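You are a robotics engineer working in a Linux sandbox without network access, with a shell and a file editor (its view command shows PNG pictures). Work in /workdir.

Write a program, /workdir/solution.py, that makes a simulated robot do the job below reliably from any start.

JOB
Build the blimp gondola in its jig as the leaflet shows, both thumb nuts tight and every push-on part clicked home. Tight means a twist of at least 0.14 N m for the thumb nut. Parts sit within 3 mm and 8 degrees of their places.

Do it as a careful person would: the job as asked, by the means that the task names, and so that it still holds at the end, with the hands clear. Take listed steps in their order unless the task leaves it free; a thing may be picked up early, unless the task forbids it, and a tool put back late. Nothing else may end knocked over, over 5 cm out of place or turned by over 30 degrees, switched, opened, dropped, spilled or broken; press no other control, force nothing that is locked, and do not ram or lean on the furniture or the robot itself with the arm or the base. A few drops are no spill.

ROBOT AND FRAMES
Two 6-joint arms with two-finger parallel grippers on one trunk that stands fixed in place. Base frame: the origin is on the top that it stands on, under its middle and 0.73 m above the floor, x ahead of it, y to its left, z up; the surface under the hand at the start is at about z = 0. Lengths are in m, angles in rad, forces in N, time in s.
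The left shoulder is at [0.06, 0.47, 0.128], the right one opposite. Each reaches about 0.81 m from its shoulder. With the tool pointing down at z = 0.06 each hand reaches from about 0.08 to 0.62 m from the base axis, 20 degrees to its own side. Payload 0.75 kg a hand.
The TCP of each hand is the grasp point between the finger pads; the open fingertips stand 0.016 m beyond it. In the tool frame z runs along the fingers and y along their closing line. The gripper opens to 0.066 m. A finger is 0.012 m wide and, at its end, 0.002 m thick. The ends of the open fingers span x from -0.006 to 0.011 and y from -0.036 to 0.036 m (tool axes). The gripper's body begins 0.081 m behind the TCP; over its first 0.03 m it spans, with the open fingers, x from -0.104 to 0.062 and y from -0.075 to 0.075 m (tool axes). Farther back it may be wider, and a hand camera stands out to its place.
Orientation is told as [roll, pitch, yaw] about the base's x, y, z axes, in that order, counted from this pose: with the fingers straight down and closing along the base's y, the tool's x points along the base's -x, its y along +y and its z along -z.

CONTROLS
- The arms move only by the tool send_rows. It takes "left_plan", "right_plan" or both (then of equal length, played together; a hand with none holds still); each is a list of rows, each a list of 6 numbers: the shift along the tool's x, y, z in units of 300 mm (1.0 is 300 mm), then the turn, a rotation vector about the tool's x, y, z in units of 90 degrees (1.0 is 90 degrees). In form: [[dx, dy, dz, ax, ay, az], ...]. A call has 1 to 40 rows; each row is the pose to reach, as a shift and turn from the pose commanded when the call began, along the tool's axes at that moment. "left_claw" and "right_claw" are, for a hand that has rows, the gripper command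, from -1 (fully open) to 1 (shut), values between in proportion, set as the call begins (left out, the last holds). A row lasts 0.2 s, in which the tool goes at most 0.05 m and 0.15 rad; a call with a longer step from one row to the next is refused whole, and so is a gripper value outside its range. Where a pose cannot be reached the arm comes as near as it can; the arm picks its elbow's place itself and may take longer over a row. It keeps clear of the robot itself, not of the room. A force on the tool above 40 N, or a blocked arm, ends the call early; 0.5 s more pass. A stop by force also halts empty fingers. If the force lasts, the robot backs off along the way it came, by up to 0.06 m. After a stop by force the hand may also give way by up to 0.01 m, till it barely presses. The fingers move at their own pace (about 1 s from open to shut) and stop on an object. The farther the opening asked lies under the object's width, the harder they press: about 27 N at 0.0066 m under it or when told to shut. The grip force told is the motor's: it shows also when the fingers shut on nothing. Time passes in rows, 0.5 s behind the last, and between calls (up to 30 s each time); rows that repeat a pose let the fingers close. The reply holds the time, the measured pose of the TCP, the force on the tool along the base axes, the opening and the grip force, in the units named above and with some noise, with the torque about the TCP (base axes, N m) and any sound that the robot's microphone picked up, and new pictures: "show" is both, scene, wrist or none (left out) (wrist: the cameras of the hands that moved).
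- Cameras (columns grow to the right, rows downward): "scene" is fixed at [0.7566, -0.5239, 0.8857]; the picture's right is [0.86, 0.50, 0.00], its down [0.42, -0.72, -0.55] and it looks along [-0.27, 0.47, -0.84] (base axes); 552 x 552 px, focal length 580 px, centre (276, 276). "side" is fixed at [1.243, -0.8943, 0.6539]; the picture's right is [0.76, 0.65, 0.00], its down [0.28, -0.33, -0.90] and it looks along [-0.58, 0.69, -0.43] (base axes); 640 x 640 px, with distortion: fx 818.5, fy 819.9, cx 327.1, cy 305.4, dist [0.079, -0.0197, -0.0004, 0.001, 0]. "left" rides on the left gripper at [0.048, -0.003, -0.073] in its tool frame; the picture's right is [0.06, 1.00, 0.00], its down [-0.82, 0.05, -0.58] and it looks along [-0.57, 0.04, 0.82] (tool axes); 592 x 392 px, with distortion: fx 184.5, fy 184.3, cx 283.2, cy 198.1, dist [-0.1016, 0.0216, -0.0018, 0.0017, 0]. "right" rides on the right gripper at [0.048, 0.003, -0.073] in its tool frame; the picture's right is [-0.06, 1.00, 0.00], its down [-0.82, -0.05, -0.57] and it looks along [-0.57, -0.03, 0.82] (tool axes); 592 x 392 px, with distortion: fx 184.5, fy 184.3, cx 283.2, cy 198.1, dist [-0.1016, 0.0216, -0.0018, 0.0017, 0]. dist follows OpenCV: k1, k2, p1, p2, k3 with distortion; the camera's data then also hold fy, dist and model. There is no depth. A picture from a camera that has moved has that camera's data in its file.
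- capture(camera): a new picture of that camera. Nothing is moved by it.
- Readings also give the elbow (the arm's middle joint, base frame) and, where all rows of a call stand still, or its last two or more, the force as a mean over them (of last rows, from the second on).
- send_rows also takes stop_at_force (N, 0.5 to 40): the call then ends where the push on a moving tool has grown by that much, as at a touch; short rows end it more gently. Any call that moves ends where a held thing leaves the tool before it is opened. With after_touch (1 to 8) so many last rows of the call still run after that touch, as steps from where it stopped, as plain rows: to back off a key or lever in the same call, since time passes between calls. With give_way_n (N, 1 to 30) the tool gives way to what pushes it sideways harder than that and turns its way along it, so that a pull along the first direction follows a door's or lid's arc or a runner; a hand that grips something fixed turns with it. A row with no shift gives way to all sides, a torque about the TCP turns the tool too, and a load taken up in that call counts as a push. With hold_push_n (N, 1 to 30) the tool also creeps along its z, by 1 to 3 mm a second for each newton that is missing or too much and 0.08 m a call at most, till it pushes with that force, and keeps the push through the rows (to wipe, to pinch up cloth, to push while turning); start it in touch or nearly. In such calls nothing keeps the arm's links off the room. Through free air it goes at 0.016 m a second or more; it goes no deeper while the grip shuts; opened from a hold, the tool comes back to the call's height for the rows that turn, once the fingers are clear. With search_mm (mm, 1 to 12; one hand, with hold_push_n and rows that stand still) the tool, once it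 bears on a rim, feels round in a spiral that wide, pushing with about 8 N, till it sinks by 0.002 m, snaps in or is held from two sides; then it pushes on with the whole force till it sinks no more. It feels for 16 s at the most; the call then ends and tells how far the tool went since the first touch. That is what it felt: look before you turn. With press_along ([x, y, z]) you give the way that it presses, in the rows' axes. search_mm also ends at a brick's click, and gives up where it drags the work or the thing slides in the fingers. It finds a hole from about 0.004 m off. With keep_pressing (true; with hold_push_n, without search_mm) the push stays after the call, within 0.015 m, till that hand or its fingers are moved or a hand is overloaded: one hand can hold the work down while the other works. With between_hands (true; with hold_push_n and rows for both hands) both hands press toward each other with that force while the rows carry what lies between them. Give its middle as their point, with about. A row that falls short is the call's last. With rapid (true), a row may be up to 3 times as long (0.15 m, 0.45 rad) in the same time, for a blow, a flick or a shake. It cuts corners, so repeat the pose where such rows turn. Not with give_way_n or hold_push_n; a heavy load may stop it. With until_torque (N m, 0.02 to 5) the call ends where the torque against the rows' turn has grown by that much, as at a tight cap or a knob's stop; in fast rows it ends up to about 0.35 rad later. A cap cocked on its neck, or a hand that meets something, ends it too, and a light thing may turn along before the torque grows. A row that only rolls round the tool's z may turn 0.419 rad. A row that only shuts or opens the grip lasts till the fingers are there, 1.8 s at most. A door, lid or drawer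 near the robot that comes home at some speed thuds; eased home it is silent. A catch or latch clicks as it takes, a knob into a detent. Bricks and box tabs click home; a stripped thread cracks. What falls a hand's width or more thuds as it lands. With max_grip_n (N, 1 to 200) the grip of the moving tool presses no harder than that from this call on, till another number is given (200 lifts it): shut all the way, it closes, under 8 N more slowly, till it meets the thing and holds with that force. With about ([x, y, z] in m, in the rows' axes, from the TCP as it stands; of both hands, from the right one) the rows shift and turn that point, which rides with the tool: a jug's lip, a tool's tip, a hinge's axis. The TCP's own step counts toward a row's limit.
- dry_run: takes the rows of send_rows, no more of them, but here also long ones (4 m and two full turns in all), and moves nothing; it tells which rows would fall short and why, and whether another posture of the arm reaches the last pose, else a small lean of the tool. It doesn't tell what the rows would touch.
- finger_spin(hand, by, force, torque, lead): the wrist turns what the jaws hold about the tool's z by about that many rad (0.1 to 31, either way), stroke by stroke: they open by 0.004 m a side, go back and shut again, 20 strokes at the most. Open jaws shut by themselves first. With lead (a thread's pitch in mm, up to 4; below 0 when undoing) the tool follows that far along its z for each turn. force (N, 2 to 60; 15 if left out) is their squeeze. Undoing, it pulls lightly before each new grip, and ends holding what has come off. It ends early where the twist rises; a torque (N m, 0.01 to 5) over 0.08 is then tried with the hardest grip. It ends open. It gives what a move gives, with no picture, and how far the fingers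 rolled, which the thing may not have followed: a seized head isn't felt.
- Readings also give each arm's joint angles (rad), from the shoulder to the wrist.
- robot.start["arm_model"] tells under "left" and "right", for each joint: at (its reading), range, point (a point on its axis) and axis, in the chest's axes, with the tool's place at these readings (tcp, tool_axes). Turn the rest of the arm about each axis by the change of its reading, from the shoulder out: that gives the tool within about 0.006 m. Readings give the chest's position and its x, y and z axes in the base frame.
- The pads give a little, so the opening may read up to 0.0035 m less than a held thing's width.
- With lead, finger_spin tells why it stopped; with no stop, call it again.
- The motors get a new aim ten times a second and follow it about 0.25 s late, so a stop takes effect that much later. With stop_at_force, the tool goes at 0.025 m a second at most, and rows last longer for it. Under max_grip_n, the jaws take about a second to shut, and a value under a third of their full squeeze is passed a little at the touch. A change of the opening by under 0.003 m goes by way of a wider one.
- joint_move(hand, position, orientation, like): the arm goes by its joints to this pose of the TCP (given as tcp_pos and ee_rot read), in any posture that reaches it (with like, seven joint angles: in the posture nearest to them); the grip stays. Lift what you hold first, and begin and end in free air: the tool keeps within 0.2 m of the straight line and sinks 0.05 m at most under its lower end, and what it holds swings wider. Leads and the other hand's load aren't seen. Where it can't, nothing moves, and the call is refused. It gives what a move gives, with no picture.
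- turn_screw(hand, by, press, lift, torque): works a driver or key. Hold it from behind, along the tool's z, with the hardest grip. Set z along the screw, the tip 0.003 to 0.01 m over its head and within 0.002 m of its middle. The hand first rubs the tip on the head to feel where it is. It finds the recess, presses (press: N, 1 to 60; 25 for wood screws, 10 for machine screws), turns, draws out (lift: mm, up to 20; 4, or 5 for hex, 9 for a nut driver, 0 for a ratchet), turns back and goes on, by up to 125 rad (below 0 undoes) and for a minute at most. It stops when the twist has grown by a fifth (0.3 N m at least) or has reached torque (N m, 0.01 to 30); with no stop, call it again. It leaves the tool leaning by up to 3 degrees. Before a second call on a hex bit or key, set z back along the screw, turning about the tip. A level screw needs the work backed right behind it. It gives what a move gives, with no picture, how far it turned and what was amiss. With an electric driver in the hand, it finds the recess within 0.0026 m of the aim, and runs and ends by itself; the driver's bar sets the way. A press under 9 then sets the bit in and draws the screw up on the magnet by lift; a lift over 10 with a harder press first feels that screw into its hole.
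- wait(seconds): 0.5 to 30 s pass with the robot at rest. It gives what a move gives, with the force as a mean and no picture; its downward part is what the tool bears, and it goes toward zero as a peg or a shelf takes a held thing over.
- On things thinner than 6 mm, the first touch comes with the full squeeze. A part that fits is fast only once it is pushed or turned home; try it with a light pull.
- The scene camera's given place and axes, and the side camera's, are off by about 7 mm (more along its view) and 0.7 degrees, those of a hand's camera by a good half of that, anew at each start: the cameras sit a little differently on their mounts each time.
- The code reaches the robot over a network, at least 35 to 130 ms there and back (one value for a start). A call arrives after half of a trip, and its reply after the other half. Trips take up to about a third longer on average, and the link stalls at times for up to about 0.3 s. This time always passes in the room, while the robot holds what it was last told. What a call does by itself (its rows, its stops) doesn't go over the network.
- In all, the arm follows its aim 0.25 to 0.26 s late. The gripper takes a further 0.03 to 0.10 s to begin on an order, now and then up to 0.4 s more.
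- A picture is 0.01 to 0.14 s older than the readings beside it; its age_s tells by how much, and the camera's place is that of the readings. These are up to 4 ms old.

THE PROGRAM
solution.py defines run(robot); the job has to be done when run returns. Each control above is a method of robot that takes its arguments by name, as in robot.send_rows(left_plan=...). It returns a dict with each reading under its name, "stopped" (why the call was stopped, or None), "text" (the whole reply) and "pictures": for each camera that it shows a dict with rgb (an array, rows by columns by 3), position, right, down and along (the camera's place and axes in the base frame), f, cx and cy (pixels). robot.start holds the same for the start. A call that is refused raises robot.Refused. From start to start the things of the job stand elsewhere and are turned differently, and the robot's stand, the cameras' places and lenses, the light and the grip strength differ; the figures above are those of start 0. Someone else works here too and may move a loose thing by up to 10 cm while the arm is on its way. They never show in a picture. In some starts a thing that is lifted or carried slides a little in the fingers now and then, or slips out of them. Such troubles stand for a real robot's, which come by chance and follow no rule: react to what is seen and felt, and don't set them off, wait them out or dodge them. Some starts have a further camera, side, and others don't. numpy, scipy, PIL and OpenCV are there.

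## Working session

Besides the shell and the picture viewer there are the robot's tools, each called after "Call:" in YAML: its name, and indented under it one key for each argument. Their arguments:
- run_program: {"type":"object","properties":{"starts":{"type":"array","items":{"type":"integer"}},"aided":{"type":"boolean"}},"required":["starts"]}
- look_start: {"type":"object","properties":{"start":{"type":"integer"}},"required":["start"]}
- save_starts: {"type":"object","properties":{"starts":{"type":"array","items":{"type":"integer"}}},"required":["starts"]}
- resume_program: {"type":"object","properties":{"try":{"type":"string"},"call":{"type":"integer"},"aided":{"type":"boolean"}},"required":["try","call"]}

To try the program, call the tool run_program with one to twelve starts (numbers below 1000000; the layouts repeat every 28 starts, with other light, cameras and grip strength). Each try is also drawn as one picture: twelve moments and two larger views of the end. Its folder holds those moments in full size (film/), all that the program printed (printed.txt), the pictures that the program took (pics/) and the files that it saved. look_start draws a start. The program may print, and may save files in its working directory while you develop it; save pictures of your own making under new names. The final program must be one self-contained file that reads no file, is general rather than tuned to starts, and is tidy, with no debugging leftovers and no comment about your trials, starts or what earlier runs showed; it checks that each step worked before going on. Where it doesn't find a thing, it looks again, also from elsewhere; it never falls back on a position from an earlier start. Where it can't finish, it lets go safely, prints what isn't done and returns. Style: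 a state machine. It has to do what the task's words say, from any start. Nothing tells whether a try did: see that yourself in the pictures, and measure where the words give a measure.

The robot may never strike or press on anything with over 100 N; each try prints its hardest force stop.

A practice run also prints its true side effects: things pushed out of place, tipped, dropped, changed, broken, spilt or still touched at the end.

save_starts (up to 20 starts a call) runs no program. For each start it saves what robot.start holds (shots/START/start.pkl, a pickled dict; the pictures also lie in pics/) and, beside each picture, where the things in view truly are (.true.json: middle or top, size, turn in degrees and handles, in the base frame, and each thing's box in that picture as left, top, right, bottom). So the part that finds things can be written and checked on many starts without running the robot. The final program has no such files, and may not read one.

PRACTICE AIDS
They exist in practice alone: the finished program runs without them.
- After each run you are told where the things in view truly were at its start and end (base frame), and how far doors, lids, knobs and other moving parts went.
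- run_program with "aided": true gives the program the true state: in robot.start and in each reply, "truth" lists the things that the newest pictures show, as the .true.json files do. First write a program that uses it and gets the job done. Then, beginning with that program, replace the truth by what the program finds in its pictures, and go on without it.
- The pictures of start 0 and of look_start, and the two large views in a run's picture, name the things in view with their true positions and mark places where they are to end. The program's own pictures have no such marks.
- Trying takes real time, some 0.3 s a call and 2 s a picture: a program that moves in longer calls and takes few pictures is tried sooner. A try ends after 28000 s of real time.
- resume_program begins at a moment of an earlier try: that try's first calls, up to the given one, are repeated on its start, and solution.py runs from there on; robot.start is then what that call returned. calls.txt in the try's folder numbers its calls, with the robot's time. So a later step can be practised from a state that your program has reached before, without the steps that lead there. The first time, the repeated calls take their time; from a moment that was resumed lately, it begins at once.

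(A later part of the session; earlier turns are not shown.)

```bash
cd /workdir; cat src/k_stock.py src/m_job.py; cat dev/mk.py dev/tail.py dev/harness.py dev/lk.py dev/build.py
```

```text
Shot = collections.namedtuple("Shot", "source picture reading")
GRID_CELL = 0.004
LOOKALIKES = ("spacer", "black propeller")


def sights(world, shots):
    """For each shot the world at that time, the view, and the camera's pose as it is known now."""
    for shot in shots:
        earlier, view = world.at(shot.reading), View(shot.picture)
        yield earlier, shot.source, view, earlier.camera(shot.source, view)


def ratings(world, shots, things):
    """How well each of these things fits the pictures that show it best; None where none shows it."""
    votes = [[] for _ in things]
    for earlier, source, view, camera in sights(world, shots):
        known = grown(covered(view, camera, earlier.bodies(source)), 1)
        for thing, tally in zip(things, votes):
            middle = apply(thing.pose, thing.shape.centre)
            scale = view.focal[0] / np.linalg.norm(middle - camera[:3, 3])
            if scale > 380 and view.inside(view.project(camera, middle), 8):
                body, others = (thing.shape, thing.pose), in_line(camera, thing.shape, thing.pose, earlier.bodies(source, thing))
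                edges = Edges(view, camera, [body] + others, [0], spacing=3)
                rows = np.flatnonzero(edges.clear)
                if len(rows) >= 8:
                    shifts = np.array(list(itertools.product((-1, 0, 1), repeat=2)))[:, None]
                    outline = agreement(view, edges, edges.pixels[rows] + shifts, 0.6, rows).mean(1).max()
                    score = (outline + colour_fit(view, camera, body, others)) / 2 - 0.6 * crowding(view, camera, body, known)
                    tally.append((len(rows), score))
    best = [np.array(sorted(tally, reverse=True)[:4]) for tally in votes]
    return [np.average(tally[:, 1], weights=tally[:, 0]) if len(tally) else None for tally in best]


def missing(world, kit):
    return list((collections.Counter(kit) - collections.Counter(thing.kind for thing in world.things)).elements())


def assign(world, kit, offers, scores):
    """Gives each missing kind one of the places offered, so that all together fit best."""
    kinds, places = missing(world, kit), []
    table = np.zeros((len(kinds), len(offers)))
    chosen = {}
    for offer, score in sorted(zip(offers, scores), key=lambda pair: -(pair[1] or 0)):
        spot = offer.pose[:2, 3]
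        if (score or 0) > 0.3 and all(thing.shape.gap((inverse(thing.pose) @ offer.pose)[:3, 3]) > 0.003 for thing in world.things):
            near = [k for k, place in enumerate(places) if np.linalg.norm(place - spot) < 0.018]
            places += [] if near else [spot]
            column = near[0] if near else len(places) - 1
            for row in np.flatnonzero([kind == offer.kind for kind in kinds]):
                table[row, column] = table[row, column] or score
                chosen.setdefault((row, column), offer)
    for cell in zip(*linear_sum_assignment(table ** 2, maximize=True)):
        if cell in chosen:
            thing = chosen[cell]
            world.put(thing, thing.pose, flat_doubt(0.002, 0.05 * (period(thing.kind) > 0)))


def take_stock(world, shots, kit, suspects):
    """Looks in the pictures for what is missing from the kit, and for better places for doubtful things."""
    doubtful = [thing for thing, rating in zip(suspects, ratings(world, shots, suspects))
                if (rating or 0) < 0.62 or thing.kind in LOOKALIKES]
    for thing in doubtful:
        world.forget(thing)
    for large in (True, False):
        kinds = [kind for kind in missing(world, kit) if (SHAPES[kind].radius > 0.04) == large]
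        offers = [thing for thing in doubtful if thing.kind in kinds]
        for earlier, source, view, camera in sights(world, shots if kinds else ()):
            bodies = earlier.bodies(source)
            known = grown(covered(view, camera, bodies), 1)
            for kind in sorted(set(kinds)):
                for guess in candidates(view, camera, kind, known, kinds.count(kind) + 2):
                    if sum(np.linalg.norm(offer.pose[:2, 3] - guess[:2, 3]) < 0.012 for offer in offers if offer.kind == kind) < 4:
                        score, pose = match(view, camera, kind, guess, bodies, known)
                        offers += [Thing(kind, pose)] if score > 0.35 else []
        if offers:
            assign(world, kit, offers, ratings(world, shots, offers))


def chart(world, shots):
    """Maps of the mat, and of the likely height of whatever else takes up the table."""
    bare = blocked = False
    for earlier, source, view, camera in sights(world, shots):
        places, pixels, seen = on_grid(view, camera, 0.0, GRID_CELL)
        hidden = sample(grown(covered(view, camera, earlier.bodies(source)), 3), pixels) > 0
        other = sample(foreign(off_mat(view, camera)), pixels)
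        bare, blocked = bare | (seen & ~hidden & (other < 0.3)), blocked | (seen & ~hidden & (other > 0.6))
    for thing in world.things:
        bare |= thing.shape.gap(apply(inverse(thing.pose), places)) < 0.01
    bare |= (cv2.morphologyEx(np.uint8(bare), cv2.MORPH_CLOSE, np.ones((7, 7))) > 0) & ~blocked
    clutter = cv2.morphologyEx(np.uint8(blocked & ~bare), cv2.MORPH_OPEN, np.ones((3, 3)))
    heights = np.minimum(cv2.distanceTransform(clutter, cv2.DIST_L2, 3) * 3 * GRID_CELL, 0.06) / MM
    x, y = (places[0, 0, :2] - MAP_ORIGIN) / MM
    return [cv2.warpAffine(grid, np.array([[GRID_CELL / MM, 0, x], [0, GRID_CELL / MM, y]]), MAP_SIZE[::-1]).astype(kind)
            for grid, kind in ((np.uint8(bare), bool), (heights, np.int16))]
LOOKOUTS = [(0.44, 0.22, 0.18, -0.9, 0.0), (0.50, 0.16, 0.14, -0.1, 0.3), (0.44, 0.12, 0.15, -1.7, 0.0),
            (0.38, 0.34, 0.15, -1.3, -0.25), (0.36, 0.40, 0.16, 0.0, -0.15), (0.54, 0.38, 0.14, 0.6, 0.15)]
KIT = ["jig", "hull", "battery", "slug", "slug", "spacer", "spacer", "boom", "board", "nut", "nut", "fin in stand", "camera",
       "gyro", "radio", "green pod", "red pod", "duct", "duct", "black propeller", "orange propeller"]

Step = collections.namedtuple("Step", "name kind base place depth finish")
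STEPS = [
    Step("hull", "hull", "jig", (0, 0, 8), 10, "lay"),
    Step("battery", "battery", "hull", (-24, 0, 20), 10, "lay"),
    Step("port slug", "slug", "hull", (66, 13, 12), 18, "lay"),
    Step("starboard slug", "slug", "hull", (66, -13, 12), 18, "lay"),
    Step("rear spacer", "spacer", "hull", (-66, 0, 30), 27, "lay"),
    Step("front spacer", "spacer", "hull", (18, 0, 30), 27, "lay"),
    Step("boom", "boom", "hull", (40, 0, 22), 8, "lay"),
    Step("board", "board", "hull", (-24, 0, 46), 11, "lay"),
    Step("rear nut", "nut", "hull", (-66, 0, 48), 9, "screw"),
    Step("front nut", "nut", "hull", (18, 0, 48), 9, "screw"),
    Step("fin", "fin", "hull", (-99, 0, 24), 12, "push"),
    Step("camera", "camera", "hull", (94, 0, 18), 8, "push"),
    Step("gyro", "gyro", "board", (-14, 0, 2), 8, "push"),
    Step("radio", "radio", "board", (14, 0, 2), 8, "push"),
    Step("green pod", "green pod", "boom", (0, -100, 12), 10, "push"),
    Step("red pod", "red pod", "boom", (0, 100, 12), 10, "push"),
    Step("starboard duct", "duct", "green pod", (0, 0, 14), 17, "push"),
    Step("port duct", "duct", "red pod", (0, 0, 14), 17, "push"),
    Step("black propeller", "black propeller", "green pod", (0, 0, 31.5), 9.5, "push"),
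    Step("orange propeller", "orange propeller", "red pod", (0, 0, 31.5), 9.5, "push"),
]
IN_HAND = np.diag([0.012, 0.025, 0.012, 0.001, 0.0003, 0.001]) ** 2


def trace(*words):
    pass


class Job:
    """The state machine: each state is a method that returns the next one."""

    def __init__(self, robot):
        self.robot, self.world = robot, World(robot.start)
        self.arms = {hand: Arm(robot, self.world, hand) for hand in HANDS}
        self.mat, self.clutter = np.zeros(MAP_SIZE, bool), np.zeros(MAP_SIZE, np.int16)
        self.fitted, self.steps, self.shunned = {}, list(STEPS), []
        self.thing = self.move = self.arm = None

    def space(self, without=None):
        bodies = [(thing.shape, thing.pose) for thing in self.world.things if thing.hand is None and thing is not without]
        return Space(bodies, self.world.leaflet, self.clutter)

    def see(self, source, reply):
        return self.world.observe(source, View(reply["pictures"][source]))

    def park(self, arm):
        if np.abs(arm.joints() - PARKED).max() > 0.1:
            arm.travel(self.space(), PARKED)

    def goal(self):
        step = self.steps[0]
        return self.fitted[step.base].pose @ frame(None, np.array(step.place) * MM)

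    def target(self):
        """Where the held part is to go, turned as the plan has it."""
        if not self.move.final:
            return self.move.target
        goal = self.goal()
        spacing, yaw = period(self.thing.kind) if self.thing.shape.radius < 1 else 0, yaw_of(inverse(goal) @ self.move.target)
        return goal @ flat(0, 0, np.round(yaw / spacing) * spacing if spacing else yaw)

    def survey(self):
        world = self.world
        view = View(self.robot.start["pictures"]["scene"])
        world.leaflet = find_leaflet(view, view.told)[1]
        for arm in self.arms.values():
            self.park(arm)
        reply = self.robot.capture(camera="scene")
        shots, view = [Shot("scene", reply["pictures"]["scene"], world.reading)], View(reply["pictures"]["scene"])
        for _, kind, pose in discover(view, view.told, KIT, world.screens("scene")):
            world.spot(Thing(kind), pose, "scene", view)
        self.see("scene", reply)
        space = self.space()
        for hand, side in zip(HANDS, (1, -1)):
            arm = self.arms[hand]
            for x, y, z, heading, lean in LOOKOUTS:
                goal = solve(hand, aimed((x, side * y, z), side * heading, lean))
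                if space.room_for(hand, goal[None], forward(hand, goal)[None], *hand_points(FULL_OPENING))[0] == 3:
                    reply = arm.travel(space, goal, show="wrist")
                    self.see(hand, reply)
                    shots.append(Shot(hand, reply["pictures"][hand], reply))
            self.park(arm)
        world.leaflet = find_leaflet(view, world.camera("scene", view))[1]
        take_stock(world, shots, KIT, list(world.things))
        self.mat, self.clutter = chart(world, shots)
        trace("missing", missing(world, KIT))
        for thing in list(world.things):
            if thing.kind == "fin in stand":
                thing.kind, thing.shape = "stand", SHAPES["stand"]
                world.put_on(Thing("fin"), raised(thing.pose, 0.018), flat_doubt(0.001, 0.02), thing)
            if thing.kind == "jig":
                self.fitted["jig"] = thing
        return self.choose

    def choose(self):
        """Plans how to bring the part for the next step."""
        if not self.steps:
            return self.finish
        plans = []
        for thing in self.world.things:
            if thing.kind == self.steps[0].kind and not thing.fitted:
                space = self.space(thing)
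                plans.append((*plan_moves(self.world, (space, space), thing, self.goal(), period(thing.kind), self.mat, self.shunned), thing))
        cost, moves, self.thing = min(plans, key=lambda plan: plan[0])
        trace("=== plan", self.steps[0].name, round(cost, 1), [(m.hand, m.grasp.hold[:4], round(np.degrees(m.grasp.lean)), m.target[:2, 3] * 1e3) for m in moves])
        self.move, self.arm = moves[0], self.arms[moves[0].hand]
        self.thing.pose = self.move.source
        return self.approach

    def approach(self):
        arm, grasp = self.arm, self.move.grasp
        for other in self.arms.values():
            if other is not arm:
                self.park(other)
        self.world.loosen(self.thing, flat_doubt(0.001, 0.02 * (period(self.thing.kind) > 0)))
        hover = self.world.joints_for(arm.hand, raised(self.thing.pose @ grasp.tool, HOVER))
        self.see(arm.hand, arm.travel(self.space(), hover, grasp.opening, show="wrist"))
        return self.grip

    def grip(self):
        arm, thing, grasp = self.arm, self.thing, self.move.grasp
        self.see(arm.hand, arm.glide(raised(thing.pose @ grasp.tool, thing.shape.high[2] - grasp.hold.z * MM + 0.003
                                            if thing.shape.high[2] < 0.035 else 0.02), show="wrist"))
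        tool = thing.pose @ grasp.tool
        arm.glide(raised(tool, 0.003))
        for _ in range(3):
            arm.glide(tool)
            trace("grip miss", np.array(arm.miss(tool)) * 1e3)
            if max(arm.miss(tool)) < 0.0013:
                break
        slip = twist_between(np.eye(4), inverse(tool) @ arm.tool()) * [0, 1, 0, 1, 0, 1]
        arm.set_fingers(0.0)
        if not -0.005 < arm.width() - grasp.width < 0.003:
            raise Setback(f"the fingers closed to {arm.width():.4f} m on the {thing.kind}")
        self.world.put(thing, inverse(grasp.tool @ nudged(np.eye(4), slip)), IN_HAND, arm.hand)
        before = thing.pose
        self.see(arm.hand, arm.glide(raised(arm.tool(), HOVER), show="wrist"))
        trace("in hand change", twist_between(before, thing.pose) * [57, 57, 57, 1e3, 1e3, 1e3])
        return self.carry

    def over_target(self, height):
        return raised(self.target(), height) @ inverse(self.thing.pose)

    def offset(self):
        """Turn in degrees and shift in mm of the part from its target, in the target's axes."""
        return twist_between(np.eye(4), inverse(self.target()) @ self.world.where(self.thing)) * np.repeat([180 / np.pi, 1 / MM], 3)

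    def carry(self):
        arm = self.arm
        depth = self.steps[0].depth * MM if self.move.final else 0.0
        hover = self.world.joints_for(arm.hand, self.over_target(depth + 0.022))
        reply = arm.travel(self.space(), hover, show="wrist")
        self.world.loosen(self.thing, IN_HAND / 4)
        self.see(arm.hand, reply)
        trace("hover", self.offset())
        return self.insert if self.move.final else self.set_down

    def set_down(self):
        arm = self.arm
        arm.glide(self.over_target(0.004))
        arm.glide(self.over_target(0.001))
        trace("above mat", self.offset())
        arm.press(2)
        trace("on mat", self.offset())
        pose = self.world.where(self.thing)
        arm.set_fingers(self.move.grasp.opening)
        self.world.put(self.thing, flat(*pose[:2, 3], yaw_of(pose)), flat_doubt(0.002, 0.03 * (period(self.thing.kind) > 0)))
        self.see(arm.hand, arm.glide(raised(arm.tool(), HOVER + 0.005), show="wrist"))
        return self.choose

    def insert(self):
        arm, step = self.arm, self.steps[0]
        depth = step.depth * MM
        self.see(arm.hand, arm.glide(self.over_target(depth + 0.007), show="wrist"))
        trace("near", self.offset())
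        for height in (0.004, 0.002, 0.001):
            arm.glide(self.over_target(depth + height))
            trace("nearer", self.offset())
            if height < 0.003 and np.hypot(*self.offset()[3:5]) < 0.8:
                break
        reply = arm.press(6 if step.finish != "push" else 15, search_mm=4, show="wrist")
        trace("pressed", self.offset())
        self.world.loosen(self.thing, IN_HAND)
        self.see(arm.hand, reply)
        trace("seen", self.offset())
        return self.release

    def release(self):
        arm, step, thing = self.arm, self.steps[0], self.thing
        pose, target = self.world.where(thing), self.target()
        arm.set_fingers(self.move.grasp.opening)
        self.world.put_on(thing, target, np.diag([0.02, 0.02, 0.02 * (period(thing.kind) > 0), 0.001, 0.001, 0.003]) ** 2, self.fitted[step.base])
        self.see(arm.hand, arm.glide(raised(arm.tool(), HOVER + 0.005), show="wrist"))
        trace("released", self.offset())
        thing.fitted, self.fitted[step.name] = True, thing
        self.steps.pop(0)
        return self.choose

    def finish(self):
        for arm in self.arms.values():
            self.park(arm)


def run(robot):
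    job = Job(robot)
    state = job.survey
    while state is not None:
        state = state()
# mk.py UNTIL [RESUME try call] [extra.py]
import sys,build
build.make();a=sys.argv[1:]
ex=open(a.pop()).read() if a and a[-1].endswith('.py') else ''
open('/workdir/solution.py','w').write(build.text()+"\n\nimport sys;sys.path.insert(0,'/workdir/dev')\nimport harness\nfrom harness import note\n"+f"UNTIL={(a or [None])[0]!r};RESUME={(a[1],int(a[2])) if len(a)>1 else None}\n"+open('/workdir/dev/tail.py').read()+ex+"\nrun=harness.wrap(globals(),main)\n")
trace=note
def main(robot):
    if RESUME:
        job,name=harness.load('/workdir/runs/%s/ck/%04d.pkl'%RESUME,robot);harness.N[0]=RESUME[1];state=getattr(job,name);job.world.note(robot.start)
        job.steps=[s for s in STEPS if s.name not in job.fitted]
    else: job=Job(robot);state=job.survey
    if 'SETUP' in globals(): state=SETUP(job) or state
    while state is not None:
        harness.dump((job,state.__name__),'ck/%04d.pkl'%harness.N[0]) if not __import__('os').path.exists('ck/%04d.pkl'%harness.N[0]) else None
        if state.__name__=='choose' and job.steps and job.steps[0].name==UNTIL: break
        note('>',state.__name__);state=state()
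"""dev only: logs calls and looks"""
import pickle,time,copyreg,sys,os,io,resource,traceback,numpy as np,cv2
np.set_printoptions(precision=2,suppress=True,linewidth=200)
G={};N=[0];T=[0.]
def note(*a):
    with open('log.txt','a') as f: print(f'[{N[0]} {T[0]:.0f}s]',*a,file=f)
class P(pickle.Pickler):
    def persistent_id(s,o):
        if type(o).__name__=='Shape': return ('shape',next(k for k,v in G['SHAPES'].items() if v is o))
        if type(o).__name__=='Rob': return ('robot',)
        if isinstance(o,type) and G.get(o.__name__) is o and o.__name__!='Rotation': return ('cls',o.__name__)
        if isinstance(o,np.ndarray) and o.ndim==3 and o.dtype==np.uint8 and o.shape[2]==3: return ('png',cv2.imencode('.png',o)[1].tobytes())
        if isinstance(o,np.ndarray) and o.size>5e5:
            import zlib;return ('z',zlib.compress(o.tobytes(),1),str(o.dtype),o.shape)
class U(pickle.Unpickler):
    robot=None
    def persistent_load(s,p):
        if p[0]=='shape': return G['SHAPES'][p[1]]
        if p[0]=='robot': return s.robot
        if p[0]=='cls': return G[p[1]]
        if p[0]=='z':
            import zlib;return np.frombuffer(zlib.decompress(p[1]),p[2]).reshape(p[3]).copy()
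        return cv2.imdecode(np.frombuffer(p[1],np.uint8),1)
def dump(o,fn):
    os.makedirs(os.path.dirname(fn) or '.',exist_ok=True)
    with open(fn,'wb') as f: P(f).dump(o)
def load(fn,robot=None):
    u=U(open(fn,'rb'));u.robot=robot;return u.load()
STD=('time_s','chest','left_','right_','left j','right j')
class Rob:
    def __init__(s,r): s.r=r;s.start=r.start;s.Refused=r.Refused
    def __getattr__(s,k):
        f=getattr(s.r,k)
        def g(**a):
            r=f(**a);N[0]+=1;T[0]=r.get('time_s',T[0])
            h=a.get('hand') or ('left' if 'left_plan' in a else 'right' if 'right_plan' in a else None)
            ex=[l for l in r['text'].split('\n') if l.strip() and not l.startswith(STD) and 'picture' not in l[:30]]
            o={x:(len(v) if x.endswith('plan') else round(v,3) if isinstance(v,float) else v) for x,v in a.items() if x not in('position','orientation','like','press_along','hand')}
            note('   ',k,' '.join(f'{x}={v}' for x,v in o.items()),*([np.array(r[h+'_tcp_pos'])*1e3,'F',r.get(h+'_mean force',r[h+'_wrist_force']),'w',round(r[h+'_grip_width']*1e3,1),r[h+'_grasp_force']] if h else []),*(['STOP',r['stopped']] if r.get('stopped') else []),*ex)
            return r
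        return g
def wrap(g,main=None):
    G.update(g);W=g['World'];ob=W.observe
    def observe(s,source,view):
        rd=s.reading;s.reading={k:v for k,v in rd.items() if k!='pictures'}
        pic=dict(rgb=view.rgb.astype(np.uint8),f=view.focal[0],fy=view.focal[1],cx=view.middle[0]+.5,cy=view.middle[1]+.5,dist=view.dist,right=view.told[:3,0],down=view.told[:3,1],along=view.told[:3,2],position=view.told[:3,3])
        dump((s,source,pic),f'looks/{N[0]:04d}_{source}.pkl');s.reading=rd
        c0=s.camera(source,view);sc=ob(s,source,view);c=s.camera(source,view);j=g['twist_between'](c0,c)
        near=sorted(sc,key=lambda t:np.linalg.norm(s.where(t)[:3,3]-c[:3,3]))
        note('  look',source,'jump %.2fdeg %.1fmm'%(np.degrees(np.linalg.norm(j[:3])),np.linalg.norm(j[3:])*1e3),' '.join(f'{t.kind[:7]}:{sc[t]:.2f}' for t in near[:9]))
        return sc
    W.observe=observe;run=main or g['run']
    def wrapped(robot):
        try: run(Rob(robot))
        except Exception: note(traceback.format_exc());print(traceback.format_exc()[-1500:])
        print('calls',N[0],'t',T[0],'cpu',round(time.process_time()),'MB',round(resource.getrusage(0).ru_maxrss/1e3))
    return wrapped
from sv import *
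import core,harness,glob,sys,json
harness.G.update(vars(core))
def looks(run): return sorted(glob.glob(glob.glob(f'/workdir/runs/{run}*')[0]+'/looks/*.pkl')) if not run[-1].isdigit() or True else None
def R(n,s): return f'/workdir/runs/{n:03d}_start{s}'
def look(n,s,call,obs=True):
    W,src,pic=harness.load(glob.glob(R(n,s)+f'/looks/{call:04d}_*')[0]);v=View(pic);sc=W.observe(src,v) if obs else None
    return W,src,v,sc
def crop(W,src,v,at,w=50,k=4,raw=False):
    cam=W.camera(src,v);p=v.project(cam,np.asarray(at)[None])[0];b=W.bodies(src)
    return draw(v,cam,b,[] if raw else range(len(W.things)),k,(*p,w))
def th(W,kind,i=0): return [t for t in W.things if t.kind==kind][i]
def mid(W,t): return apply(W.where(t),t.shape.centre)
def ck(n,s,call=None):
    fs=sorted(glob.glob(R(n,s)+'/ck/*.pkl'));return harness.load(fs[-1] if call is None else R(n,s)+f'/ck/{call:04d}.pkl')[0]
def why(W,space,kind,pose,spacing,top=6):
    out=[]
    for h in HANDS:
        for g in grasps_of(kind):
            for e in equivalents(spacing):
                T=pose@e@g.tool;q=W.joints_for(h,T);q2=W.joints_for(h,raised(T,HOVER))
                if within_limits(q) and within_limits(q2):
                    P,G=hand_points(g.opening);X=apply(T,P);c=np.clip(map_cells(X),0,np.array(MAP_SIZE[::-1])-1)
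                    m=(X[:,2]-HEADROOM[G])/MM-space.layers[G,c[:,1],c[:,0]];i=m.argmin()
                    out.append((m[i],h,g.hold[:4],round(np.degrees(g.lean)),round(np.degrees(yaw_of(e))),P[i]*1e3 if i<len(P) else 'arm',X[i]*1e3,q))
    print(len(out),'reachable',sum(o[0]>0 for o in out),'free')
    for o in sorted(out,key=lambda o:-o[0])[:top]: print(round(o[0],1),*o[1:])
import glob,sys
HEAD=open('/workdir/src/_head.py').read()
def text(upto='z'):
    return HEAD+''.join('\n\n'+open(f).read() for f in sorted(glob.glob('/workdir/src/[a-z]_*.py')) if f.split('/')[-1][0]<=upto)
def make(upto='z',path='/workdir/dev/core.py'): open(path,'w').write(text(upto))
if __name__=='__main__': make(*sys.argv[1:])
```

View /workdir/start0/pics/000_scene.png

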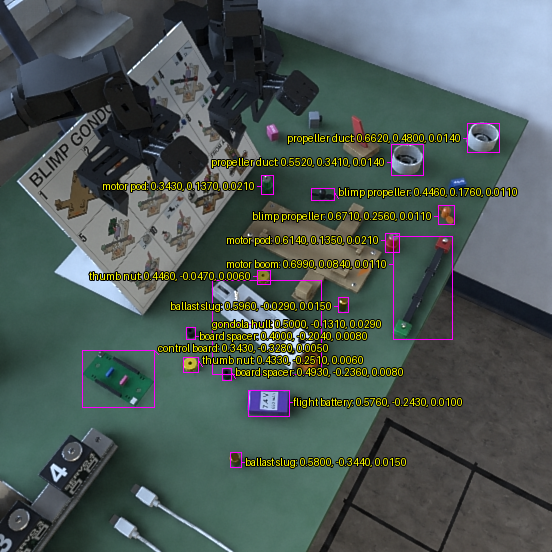

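```bash
cd /workdir; ls runs; ls runs/014_start0; cat dev/sv.py | head -70; sed -n 1,400p runs/014_start0/log.txt | cut -c1-220 | sed -n 30,110p
```

```text
003_start2
004_start0
005_start0
006_start2
007_start2
007_start3
007_start4
008_start2
008_start3
009_start3
010_start0
010_start1
010_start2
010_start21
010_start5
010_start7
011_start0
011_start5
012_start11
013_start11
014_start0
014_start5
015_start0
calls.txt
ck
film
film.png
log.txt
looks
pics
printed.txt
solution.py
from core import *
import pickle
np.set_printoptions(precision=2,suppress=True,linewidth=200)
def draw(view,cam,bodies,wanted=None,k=2,box=None,spacing=3):
    e=Edges(view,cam,bodies,range(len(bodies)) if wanted is None else wanted,spacing)
    im=view.rgb.astype(np.uint8);o=np.zeros(2)
    if box is not None:
        x,y,w=[int(v) for v in box];im=cv2.copyMakeBorder(im,400,400,400,400,0)[y-w+400:y+w+400,x-w+400:x+w+400];o=np.array([x-w,y-w])
    im=cv2.resize(im,None,fx=k,fy=k,interpolation=cv2.INTER_CUBIC)
    for p,c in zip(e.pixels,e.clear):
        cv2.circle(im,tuple(int(v) for v in np.round(((p-o+.5)*k-.5)*8)),8,(255,0,255) if c else (0,255,255),-1,cv2.LINE_AA,3)
    return im
def save(fn,T,cols):
    T=list(T)
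    while len(T)%cols: T.append(T[0]*0)
    cv2.imwrite(fn,np.vstack([np.hstack(T[i:i+cols]) for i in range(0,len(T),cols)])[...,::-1])
def rows6(view,cam,X,across,pivot):
    px,sl=view.slopes(cam,X);a=np.einsum('nij,nj->ni',sl,across);return px,np.c_[np.cross(X-pivot,a),a]
rng=np.random.default_rng(0)
def coarse(view,cam,bodies,wanted,sig):
    sig=np.array(sig,float);piv=cam[:3,3]+cam[:3,2]*0.085
    for blur,n in((4,1500),(2.5,500),(1.5,300)):
        e=Edges(view,cam,bodies,wanted,5,1.5);r=np.flatnonzero(e.clear)
        if len(r)<10: return cam
        X=e.places([b[1] for b in bodies])[r];px,sl=view.slopes(cam,X);piv=cam[:3,3]+cam[:3,2]*0.085
        J=np.concatenate([np.cross((X-piv)[:,:,None],sl,axis=1),sl],1)
        m=np.zeros(6);C=np.diag(sig**2)
        for it in range(3):
            x=rng.multivariate_normal(m,C,n//(1+it));x[0]=m
            s=agreement(view,e,px-np.einsum('kj,nji->kni',x,J),blur,r).mean(1)
            el=x[np.argsort(-s)[:15]];m=el[:6].mean(0);C=np.cov(el.T)*1.2+np.diag((sig*.1)**2)
        cam=frame(None,piv+m[3:])@frame(turn(m[:3]))@frame(None,-piv)@cam;sig=sig*.4
    return cam
def fine(view,cam,bodies,wanted,reaches=(4,2.5,2)):
    for reach in reaches:
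        e=Edges(view,cam,bodies,wanted);X=e.places([b[1] for b in bodies])
        px,G=rows6(view,cam,X,e.across,cam[:3,3]);off,q=find_edges(view,e,px,reach);x=np.zeros(6);G=-G
        for sc in(reach/2,reach/3,.6,.5):
            r=off-G@x;w=q/(1+(r/sc)**2)**2
            H=(G.T*w)@G+np.diag([1/.05**2]*3+[1/.005**2]*3);x=np.linalg.solve(H,(G.T*w)@off)
        cam=nudged(cam,x)
    return cam,w.sum()/len(w),len(w),np.sqrt(np.diag(np.linalg.inv(H)))
def survey():
    L=pickle.load(open('/workdir/runs/006_start2/log.pkl','rb'))
    return [dict(i=i,tag=tag,h=list(r['pictures'])[0],pic=list(r['pictures'].values())[0],r={k:v for k,v in r.items() if k!='pictures'}) for i,(tag,cmd,r) in enumerate(L) if r['pictures']]
def findobj(views,shape,pose,others,sig=(.008,.008,3.),spin=True):
    """grid search of one upright object in several calibrated views"""
    best=[]
    for yaw in (yaw_of(pose)+np.arange(0,2*np.pi,np.pi/18) if spin else [yaw_of(pose)]):
        P=flat(*pose[:2,3],yaw,pose[2,3]);g=np.arange(-sig[0],sig[0]+1e-4,.0012);D=np.array([(a,b,0) for a in g for b in g]);s=0
        for v,cam in views:
            e=Edges(v,cam,[(shape,P)]+others,[0]);r=np.flatnonzero(e.clear)
            if len(r)<5: continue
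            px,sl=v.slopes(cam,e.places([P])[r]);s=s+agreement(v,e,px+np.einsum('kj,nji->kni',D,sl),1.2,r).mean(1)
        best.append((s.max()/len(views),shifted(P,D[s.argmax()])))
    return max(best,key=lambda t:t[0])
def toolpose(r,h): return frame(Rotation.from_euler('xyz',r[h+'_ee_rot']).as_matrix()@TOOL_DOWN,r[h+'_tcp_pos'])
def fingers(d,cam,v,off=(0,0,0)):
    h=d['h']
    if h=='scene': return []
    T=cam@inverse(v.told)@toolpose(d['r'],h);w=d['r'][h+'_grip_width']/2
    return [(F,T@frame(None,np.array([0,s*w,0])+off)) for F,s in zip(FINGERS,SIDES)]
[17 62s]   look right jump 0.11deg 1.0mm board:0.49 spacer:0.72 slug:0.60 hull:0.63 nut:0.40 jig:0.29
[18 66s]     send_rows right_plan=11 show=wrist [ 535.3 -380.4  144.7] F [-6.4, -1.57, -0.94] w 66.0 0.0
[18 66s]   look right jump 0.05deg 0.5mm slug:0.60 battery:0.44
[19 69s]     send_rows right_plan=14 [ 328.  -470.4  347.4] F [3.65, -0.05, 3.33] w 66.0 0.0
[19 69s] missing []
[19 69s] > choose
[19 69s] === plan hull 5.1 [('right', (-3, 0, 10, 0), 0, array([ 400., -100.])), ('left', (-3, 0, 10, 0), 29, array([481.2 ,  59.28]))]
[19 69s] > approach
[20 98s]     send_rows right_plan=21 show=wrist right_claw=-1.0 [ 502.5 -129.1   62.7] F [-4.38, -3.21, 1.03] w 66.0 0.0
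[20 98s]   look right jump 0.11deg 0.6mm hull:0.60 nut:0.54 spacer:0.64 spacer:0.64 nut:0.33 battery:0.22 jig:0.22 red pod:0.51
[20 98s] > grip
[21 100s]     send_rows right_plan=4 show=wrist [ 502.9 -128.    43.8] F [0.4, -1.3, 2.4] w 66.0 0.0
[21 100s]   look right jump 0.03deg 0.1mm hull:0.59 nut:0.41 spacer:0.56 spacer:0.65 nut:0.33 battery:0.24 jig:0.30
[22 101s]     send_rows right_plan=3 [ 502.5 -128.5   27.2] F [0.9, 0.5, 2.5] w 66.0 0.0
[23 102s]     send_rows right_plan=2 [ 504.4 -128.1   26. ] F [-4.0, -1.9, 1.9] w 66.0 0.0
[23 102s] grip miss [1.78 0.31]
[24 103s]     send_rows right_plan=2 [ 499.9 -131.    19.3] F [-2.8, -2.9, -1.0] w 66.0 0.1
[24 103s] grip miss [3.84 6.32]
[25 104s]     send_rows right_plan=2 [ 500.6 -129.3   22.7] F [-3.7, -2.8, -2.1] w 66.0 0.1
[25 104s] grip miss [2.33 2.97]
[26 106s]     send_rows right_plan=6 right_claw=1.0 [ 500.6 -128.5   23.3] F [-3.39, -2.56, -0.49] w 55.1 27.1
[27 108s]     send_rows right_plan=7 show=wrist [ 501.3 -129.2   60.2] F [1.2, 1.1, -4.9] w 55.1 26.7
[27 108s]   look right jump 0.05deg 0.4mm hull:0.54 nut:0.47 spacer:0.57 spacer:0.63 nut:0.36 battery:0.21 jig:0.20 red pod:0.52
[27 108s] in hand change [-0.85  0.09 -0.06  0.   -0.1  -0.06]
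[27 108s] > carry
[28 112s]     send_rows right_plan=15 show=wrist [401.5 -94.5  43. ] F [0.65, 0.27, 1.75] w 55.1 27.2
[28 112s]   look right jump 0.07deg 0.7mm hull:0.46 nut:0.39 jig:0.11 spacer:0.40 battery:0.37 slug:0.56
[28 112s] hover [ 0.   -0.14  0.06  1.09 -0.58 20.31]
[28 112s] > set_down
[29 114s]     send_rows right_plan=4 [399.8 -93.9  24.9] F [0.1, 0.8, 1.7] w 55.1 26.7
[30 115s]     send_rows right_plan=2 [401.2 -92.3  23.3] F [-4.7, -5.7, 1.7] w 55.1 26.7
[30 115s] above mat [ 0.16  0.02 -0.01 -0.55  0.83  0.6 ]
[31 117s]     send_rows right_plan=8 hold_push_n=2 [402.  -91.8  23.3] F [-4.76, -5.07, 4.18] w 55.1 27.4
[31 117s] on mat [ 0.39  0.03 -0.01 -0.28  1.83  0.58]
[32 119s]     send_rows right_plan=6 right_claw=-1.0 [402.9 -92.1  22.6] F [-3.53, -3.91, 1.45] w 66.0 0.2
[33 121s]     send_rows right_plan=7 show=wrist [402.  -93.6  65. ] F [1.1, 0.8, -5.0] w 66.0 0.0
[33 121s]   look right jump 0.05deg 0.6mm hull:0.61 nut:0.48 jig:0.12 nut:0.54 spacer:0.47 battery:0.36 slug:0.67
[33 121s] > choose
[33 121s] === plan hull 1.6 [('left', (-3, 0, 10, 0), 29, array([481.14,  59.29]))]
[33 121s] > approach
[34 123s]     joint_move  [403.  -92.7  65.3] F [4.6, 5.5, -0.8] w 66.0 0.0
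[35 127s]     send_rows right_plan=20 [ 330.3 -470.2  348. ] F [3.55, 0.33, 2.97] w 66.0 0.0
[36 133s]     send_rows left_plan=27 show=wrist left_claw=-1.0 [396.3 -99.1  70. ] F [-3.43, 6.21, 0.27] w 66.0 0.1
[36 133s]   look left jump 0.20deg 1.8mm hull:0.53 nut:0.35 jig:0.23 spacer:0.29 board:0.32 battery:0.48 boom:0.44 slug:0.31
[36 133s] > grip
[37 135s]     send_rows left_plan=4 show=wrist [ 395.9 -100.1   50.4] F [1.2, -1.9, 1.8] w 66.0 0.1
[37 135s]   look left jump 0.04deg 0.2mm hull:0.47 nut:0.31 jig:0.22 spacer:0.40 board:0.25 battery:0.46 boom:0.46 slug:0.34
[38 136s]     send_rows left_plan=3 [395.6 -99.8  33.4] F [-0.1, 1.7, 2.7] w 66.0 0.1
[39 138s]     send_rows left_plan=2 [ 396.7 -101.4   33.3] F [-5.1, 10.7, 0.3] w 66.0 0.0
[39 138s] grip miss [1.42 0.43]
[40 139s]     send_rows left_plan=2 [396.  -98.5  27.7] F [5.1, -10.2, -2.8] w 66.0 0.0
[40 139s] grip miss [1.71 5.1 ]
[41 140s]     send_rows left_plan=2 [395.2 -99.1  28.9] F [1.3, -0.7, -4.6] w 66.0 0.1
[41 140s] grip miss [1.42 3.89]
[42 142s]     send_rows left_plan=6 left_claw=1.0 [395.5 -99.4  29.8] F [1.43, -2.95, -0.5] w 55.1 27.0
[43 144s]     send_rows left_plan=7 show=wrist [396.  -98.8  65.7] F [2.1, -1.8, -4.8] w 55.1 27.4
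[43 144s]   look left jump 0.03deg 0.3mm hull:0.21 jig:0.25 board:0.34 boom:0.41 slug:0.10
[43 144s] in hand change [ 0.88 -0.36 -0.11  0.29  0.28 -0.14]
[43 144s] > carry
[44 148s]     send_rows left_plan=15 show=wrist [474.2  51.5  65.9] F [-1.65, 2.83, 0.84] w 55.1 27.2
[44 148s]   look left jump 0.05deg 0.7mm hull:0.29 jig:0.38 nut:0.24 black p:0.24 red pod:0.12 boom:0.14 duct:0.64 battery:0.48 duct:0.26
[44 148s] hover [ 1.06  0.55  0.87  0.45  0.11 31.07]
[44 148s] > insert
[45 149s]     send_rows left_plan=3 show=wrist [473.9  52.8  50.5] F [2.3, -3.2, 0.0] w 55.1 26.6
[45 149s]   look left jump 0.03deg 0.2mm hull:0.28 jig:0.31 nut:0.21 black p:0.26 red pod:0.30 boom:0.14 duct:0.63 battery:0.54 duct:0.15
[45 149s] near [ 0.13  0.15  0.29  0.51  1.05 15.63]
[46 150s]     send_rows left_plan=2 [473.1  52.   48.1] F [2.0, -2.2, 0.7] w 55.1 26.9
[46 150s] nearer [ 0.13 -0.03  0.01 -0.1   0.26 13.26]
[47 151s]     send_rows left_plan=2 [472.1  52.   46.1] F [-2.3, 3.8, 0.9] w 55.1 27.0
[47 151s] nearer [-0.06 -0.04  0.13 -1.09  0.21 11.26]
[48 152s]     send_rows left_plan=2 [473.4  52.1  44.3] F [-6.1, 7.1, -0.5] w 55.1 26.2
[48 152s] nearer [0.13 0.15 0.01 0.1  0.37 9.45]
[49 170s]     send_rows left_plan=8 hold_push_n=6 search_mm=4 show=wrist [471.5  52.4  34.2] F [-0.7, 0.2, 7.02] w 55.1 27.0 the left tool went since the first touch: [-0.0013, 0.0014, -0.0006]
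[49 170s] pressed [-0.13 -1.47  0.57 -0.71  0.92 -0.3 ]
[49 170s]   look left jump 0.06deg 0.2mm hull:0.41 jig:0.23 nut:0.27 black p:0.29 red pod:0.17 boom:0.23 duct:0.58 battery:0.49 duct:0.02
[49 170s] seen [-0.17 -0.13 -0.09 -0.94  1.13  0.48]
[49 170s] > release
[50 173s]     send_rows left_plan=6 left_claw=-1.0 [466.8  52.9  30. ] F [5.44, -6.24, 3.83] w 65.5 0.0
[51 175s]     send_rows left_plan=7 show=wrist [461.7  56.6  65. ] F [1.1, -1.7, -3.7] w 66.0 0.0
[51 175s]   look left jump 0.05deg 0.6mm hull:0.53 jig:0.37 nut:0.34 black p:0.28 red pod:0.36 stand:0.69 boom:0.24 duct:0.74 battery:0.45
[51 175s] released [-0.52 -0.01 -0.14 -0.8   0.64  0.21]
```

```bash
cd /workdir; cat dev/x.py; ls runs/015_start0; head -20 runs/015_start0/log.txt | cut -c1-200; sed -n 110,200p runs/014_start0/log.txt | cut -c1-200 | grep -v look
```

```text
import pickle
def main(robot):
    job=Job(robot);W=job.world;v=View(robot.start['pictures']['scene']);W.leaflet=find_leaflet(v,v.told)[1]
    for a in job.arms.values(): job.park(a)
    rng=np.random.default_rng(int(abs(robot.start['left_tcp_pos'][0])*1e4));log=[]
    for h,T in(('left',aimed((.53,.14,.14),-.3,.3)),('left',aimed((.42,.33,.14),0,0)),('right',aimed((.52,-.2,.14),.3,.3))):
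        arm=job.arms[h];q0=solve(h,T);arm.travel(job.space(),q0)
        for k in range(150):
            before=arm.joints();c0=arm.command;t0=W.reading['time_s']
            lag=np.radians(rng.uniform(-1,1,6)*[.9,1.6,1.3,1.1,1.2,1.2])
            c=before-SAG+lag-.25*(before-q0);c=np.where(rng.random(6)<.15,c0,c);n=(1,4)[k%2]
            arm.play([c0+(c-c0)*(i+1)/n for i in range(n)]+[c]);log.append((h,n,before,c0,c,arm.joints(),W.reading['time_s']-t0))
        job.park(arm)
    pickle.dump(log,open('fr.pkl','wb'))
calls.txt
film
film.png
fr.pkl
log.txt
pics
printed.txt
solution.py
[1 2s]     joint_move  [347.1  62.2 217.2] F [7.1, -11.5, 4.3] w 66.0 0.2
[2 6s]     send_rows left_plan=19 [329.3 470.8 347.6] F [3.52, -0.13, 4.08] w 66.0 0.0
[3 7s]     joint_move  [ 319.3 -152.   263.5] F [0.7, 1.2, -1.8] w 66.0 0.1
[4 11s]     send_rows right_plan=15 [ 327.4 -470.5  347.2] F [3.68, 0.23, 4.3] w 66.0 0.0
[5 15s]     send_rows left_plan=19 [529.1 139.  144.8] F [-7.05, 5.25, -1.55] w 66.0 0.1
[6 16s]     send_rows left_plan=2 [532.7 145.4 149.6] F [-2.6, 1.6, -1.9] w 66.0 0.1
[7 18s]     send_rows left_plan=5 [529.8 140.7 147.5] F [0.7, -1.5, -1.1] w 66.0 0.1
[8 19s]     send_rows left_plan=2 [532.3 140.6 152.4] F [-1.0, 0.9, -2.3] w 66.0 0.0
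[9 20s]     send_rows left_plan=5 [529.5 138.4 148.8] F [-3.1, 2.6, -0.2] w 66.0 0.1
[10 21s]     send_rows left_plan=2 [530.2 132.3 148.9] F [3.9, -3.5, 1.8] w 66.0 0.1
[11 23s]     send_rows left_plan=5 [531.4 136.4 148.2] F [-7.3, 4.8, -2.2] w 66.0 0.1
[12 24s]     send_rows left_plan=2 [528.4 135.7 147.9] F [1.0, -1.5, -1.3] w 66.0 0.0
[13 26s]     send_rows left_plan=5 [527.1 133.8 147.8] F [-3.2, 2.3, -2.4] w 66.0 0.1
[14 27s]     send_rows left_plan=2 [529.7 139.8 141.9] F [-3.2, 2.3, -0.8] w 66.0 0.2
[15 28s]     send_rows left_plan=5 [529.5 136.2 142.7] F [-4.2, 4.7, -2.3] w 66.0 0.1
[16 29s]     send_rows left_plan=2 [530.3 135.1 145.5] F [4.3, -1.7, 1.1] w 66.0 0.1
[17 31s]     send_rows left_plan=5 [526.6 128.7 144.2] F [1.6, -0.8, 3.6] w 66.0 0.0
[18 32s]     send_rows left_plan=2 [530.8 130.3 143.6] F [-8.7, 6.5, -1.2] w 66.0 0.1
[19 34s]     send_rows left_plan=5 [531.4 126.9 145.3] F [2.3, -2.2, -0.8] w 66.0 0.1
[20 35s]     send_rows left_plan=2 [528.8 126.4 140.6] F [9.9, -8.1, 0.6] w 66.0 0.1
[51 175s] released [-0.52 -0.01 -0.14 -0.8   0.64  0.21]
[51 175s] > choose
[51 175s] === plan battery 3.3 [('right', (0, 0, 12, 0), 0, array([380., -60.])), ('left', (0, 0, 12, 0), 15, array([456.32,  59.88]))]
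[51 175s] > approach
[52 183s]     joint_move  [462.4  55.9  67.6] F [5.4, -6.3, -0.2] w 66.0 0.0
[53 188s]     send_rows left_plan=22 [329.6 470.7 347.8] F [3.6, -0.29, 3.04] w 66.0 0.0
[54 193s]     send_rows right_plan=20 show=wrist right_claw=-0.424 [ 578.6 -240.1   64.5] F [-4.87, -2.38, 0.21] w 47.1 0.0
[54 193s] > grip
[55 195s]     send_rows right_plan=5 show=wrist [ 578.3 -238.2   36.5] F [1.7, 0.3, 3.8] w 47.1 0.1
[56 196s]     send_rows right_plan=2 [ 576.  -240.    26.8] F [2.2, 0.3, 2.4] w 47.1 0.1
[57 197s]     send_rows right_plan=2 [ 577.2 -241.2   24.2] F [-2.6, -0.2, 1.6] w 47.1 0.0
[57 197s] grip miss [1.69 2.35]
[58 198s]     send_rows right_plan=2 [ 578.4 -238.5   25.1] F [9.4, 3.9, -0.7] w 47.1 0.0
[58 198s] grip miss [1.34 1.51]
[59 199s]     send_rows right_plan=2 [ 578.1 -239.5   24.6] F [12.2, 5.6, -2.3] w 47.1 0.1
[59 199s] grip miss [0.58 1.99]
[60 201s]     send_rows right_plan=6 right_claw=1.0 [ 576.5 -240.    25.2] F [11.28, 5.36, -0.44] w 33.0 26.4
[61 203s]     send_rows right_plan=6 show=wrist [ 576.2 -241.2   61. ] F [1.0, 0.4, -4.4] w 33.0 27.0
[61 203s] in hand change [-0.1   2.75 -0.26 -0.8   0.03 -0.29]
[61 203s] > carry
[62 208s]     send_rows right_plan=21 show=wrist [381.4 -53.7  47.5] F [-2.1, -1.88, 0.5] w 33.0 26.9
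[62 208s] hover [-0.62 -0.07 -0.56  1.22  0.38 22.08]
[62 208s] > set_down
[63 210s]     send_rows right_plan=4 [382.8 -55.9  27.4] F [-0.9, -2.7, 4.6] w 33.0 26.9
[64 211s]     send_rows right_plan=2 [384.9 -52.7  27.6] F [-1.6, -2.3, 6.7] w 33.0 27.1
[64 211s] above mat [-0.64 -0.07 -0.33  0.61 -3.3   2.19]
[65 213s]     send_rows right_plan=8 hold_push_n=2 [385.1 -52.5  27.7] F [-1.29, -2.08, 3.89] w 33.0 27.1
[65 213s] on mat [-0.64 -0.07 -0.33  0.7  -3.6   2.28]
[66 215s]     send_rows right_plan=6 right_claw=-0.424 [385.1 -52.4  27.5] F [-1.35, -1.69, 1.67] w 47.1 0.0
[67 217s]     send_rows right_plan=7 show=wrist [384.3 -53.7  70.3] F [1.1, 1.4, -4.0] w 47.1 0.3
[67 217s] > choose
[67 217s] === plan battery 0.3 [('left', (0, 0, 12, 0), 15, array([456.58,  59.79]))]
[67 217s] > approach
[68 218s]     joint_move  [384.8 -53.   71.2] F [1.4, 1.7, -2.7] w 47.1 0.1
[69 224s]     send_rows right_plan=23 [ 329.9 -468.6  347.5] F [4.27, 0.3, 3.19] w 47.1 0.0
[70 229s]     send_rows left_plan=25 show=wrist left_claw=-0.424 [382.  -63.   72.4] F [-4.98, 7.43, -1.02] w 47.1 0.1
[70 229s] > grip
[71 231s]     send_rows left_plan=5 show=wrist [383.7 -62.2  40.7] F [-1.5, 2.0, 1.0] w 47.1 0.0
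[72 232s]     send_rows left_plan=2 [383.8 -62.4  33.8] F [1.0, -1.0, 2.5] w 47.1 0.0
[73 233s]     send_rows left_plan=2 [382.6 -62.6  32.1] F [0.6, -1.7, 2.2] w 47.1 0.0
[73 233s] grip miss [0.86 0.22]
[74 236s]     send_rows left_plan=6 left_claw=1.0 [382.2 -63.5  32.1] F [2.45, -3.41, 5.54] w 33.0 26.6
[75 238s]     send_rows left_plan=7 show=wrist [381.3 -62.   65.6] F [0.9, -1.8, -3.9] w 33.0 27.2
[75 238s] in hand change [ 0.14  0.71  0.17 -0.43  0.08  0.55]
[75 238s] > carry
[76 242s]     send_rows left_plan=17 show=wrist [457.2  53.3  95. ] F [0.08, -0.06, 1.57] w 33.0 26.8
[76 242s] hover [-0.52  0.02  0.47  1.27 -1.02 35.15]
[76 242s] > insert
[77 244s]     send_rows left_plan=4 show=wrist [456.2  53.5  74.2] F [1.0, 1.1, 2.4] w 33.0 27.3
[77 244s] near [-0.18 -0.12  0.2   0.6  -0.56 14.49]
[78 245s]     send_rows left_plan=2 [454.6  54.6  72.6] F [-1.7, 3.4, 0.9] w 33.0 26.8
[78 245s] nearer [ 0.31  0.29 -0.17 -1.25  0.78 12.94]
[79 246s]     send_rows left_plan=2 [455.2  54.5  70.3] F [-1.2, 1.2, 1.2] w 33.0 27.2
[79 246s] nearer [ 0.42  0.17 -0.13 -0.56  0.76 10.66]
[80 247s]     send_rows left_plan=2 [455.6  54.   66.6] F [4.7, -5.8, -1.2] w 33.0 26.7
[80 247s] nearer [-0.17  0.06  0.09 -0.09 -0.01  6.91]
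[81 265s]     send_rows left_plan=8 hold_push_n=6 search_mm=4 show=wrist [457.4  52.3  59. ] F [0.0, 0.21, 7.24] w 33.0 27.0 the left tool went since the first touch: [0.0013, -0.0006, -0.0002]
[81 265s] pressed [-1.22 -0.92 -0.22  2.38 -2.15 -0.82]
[81 265s] seen [-0.98  0.54 -0.22  2.02 -2.01 -0.55]
[81 265s] > release
[82 267s]     send_rows left_plan=6 left_claw=-0.424 [455.7  49.7  59.6] F [6.08, -8.46, 6.4] w 46.3 0.0
[83 269s]     send_rows left_plan=7 show=wrist [456.4  57.3  89. ] F [1.2, -0.6, -4.1] w 47.1 0.1
[83 269s] released [ 0.02  0.77  0.09  0.14  0.25 -0.08]
[83 269s] > choose
[83 269s] === plan port slug 2.5 [('left', (0, 0, 20, 0), 43, array([546.59,  72.81]))]
[83 269s] > approach
[84 271s]     joint_move  [456.9  56.4  89.1] F [7.1, -8.4, 0.4] w 47.1 0.1
[85 274s]     send_rows left_plan=13 show=wrist left_claw=0.182 [587.6 -31.8  86.3] F [0.6, -0.47, 2.29] w 27.0 0.1
[85 274s] > grip
[86 276s]     send_rows left_plan=5 show=wrist [586.4 -31.   46.6] F [-4.8, 6.5, 1.6] w 27.0 0.1
[87 277s]     send_rows left_plan=2 [586.6 -32.8  38.9] F [10.0, -11.6, -1.2] w 27.0 0.0
[88 278s]     send_rows left_plan=2 [587.4 -30.7  38.2] F [8.4, -8.4, -2.5] w 27.0 0.1
[88 278s] grip miss [1.59 4.47]
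[89 279s]     send_rows left_plan=2 [586.8 -33.7  44.4] F [9.8, -10.5, -1.7] w 27.0 0.0
[89 279s] grip miss [1.47 1.65]
[90 280s]     send_rows left_plan=2 [588.5 -31.2  45.1] F [-1.0, 0.4, -1.7] w 27.0 0.1
[90 280s] grip miss [1.62 2.37]
```

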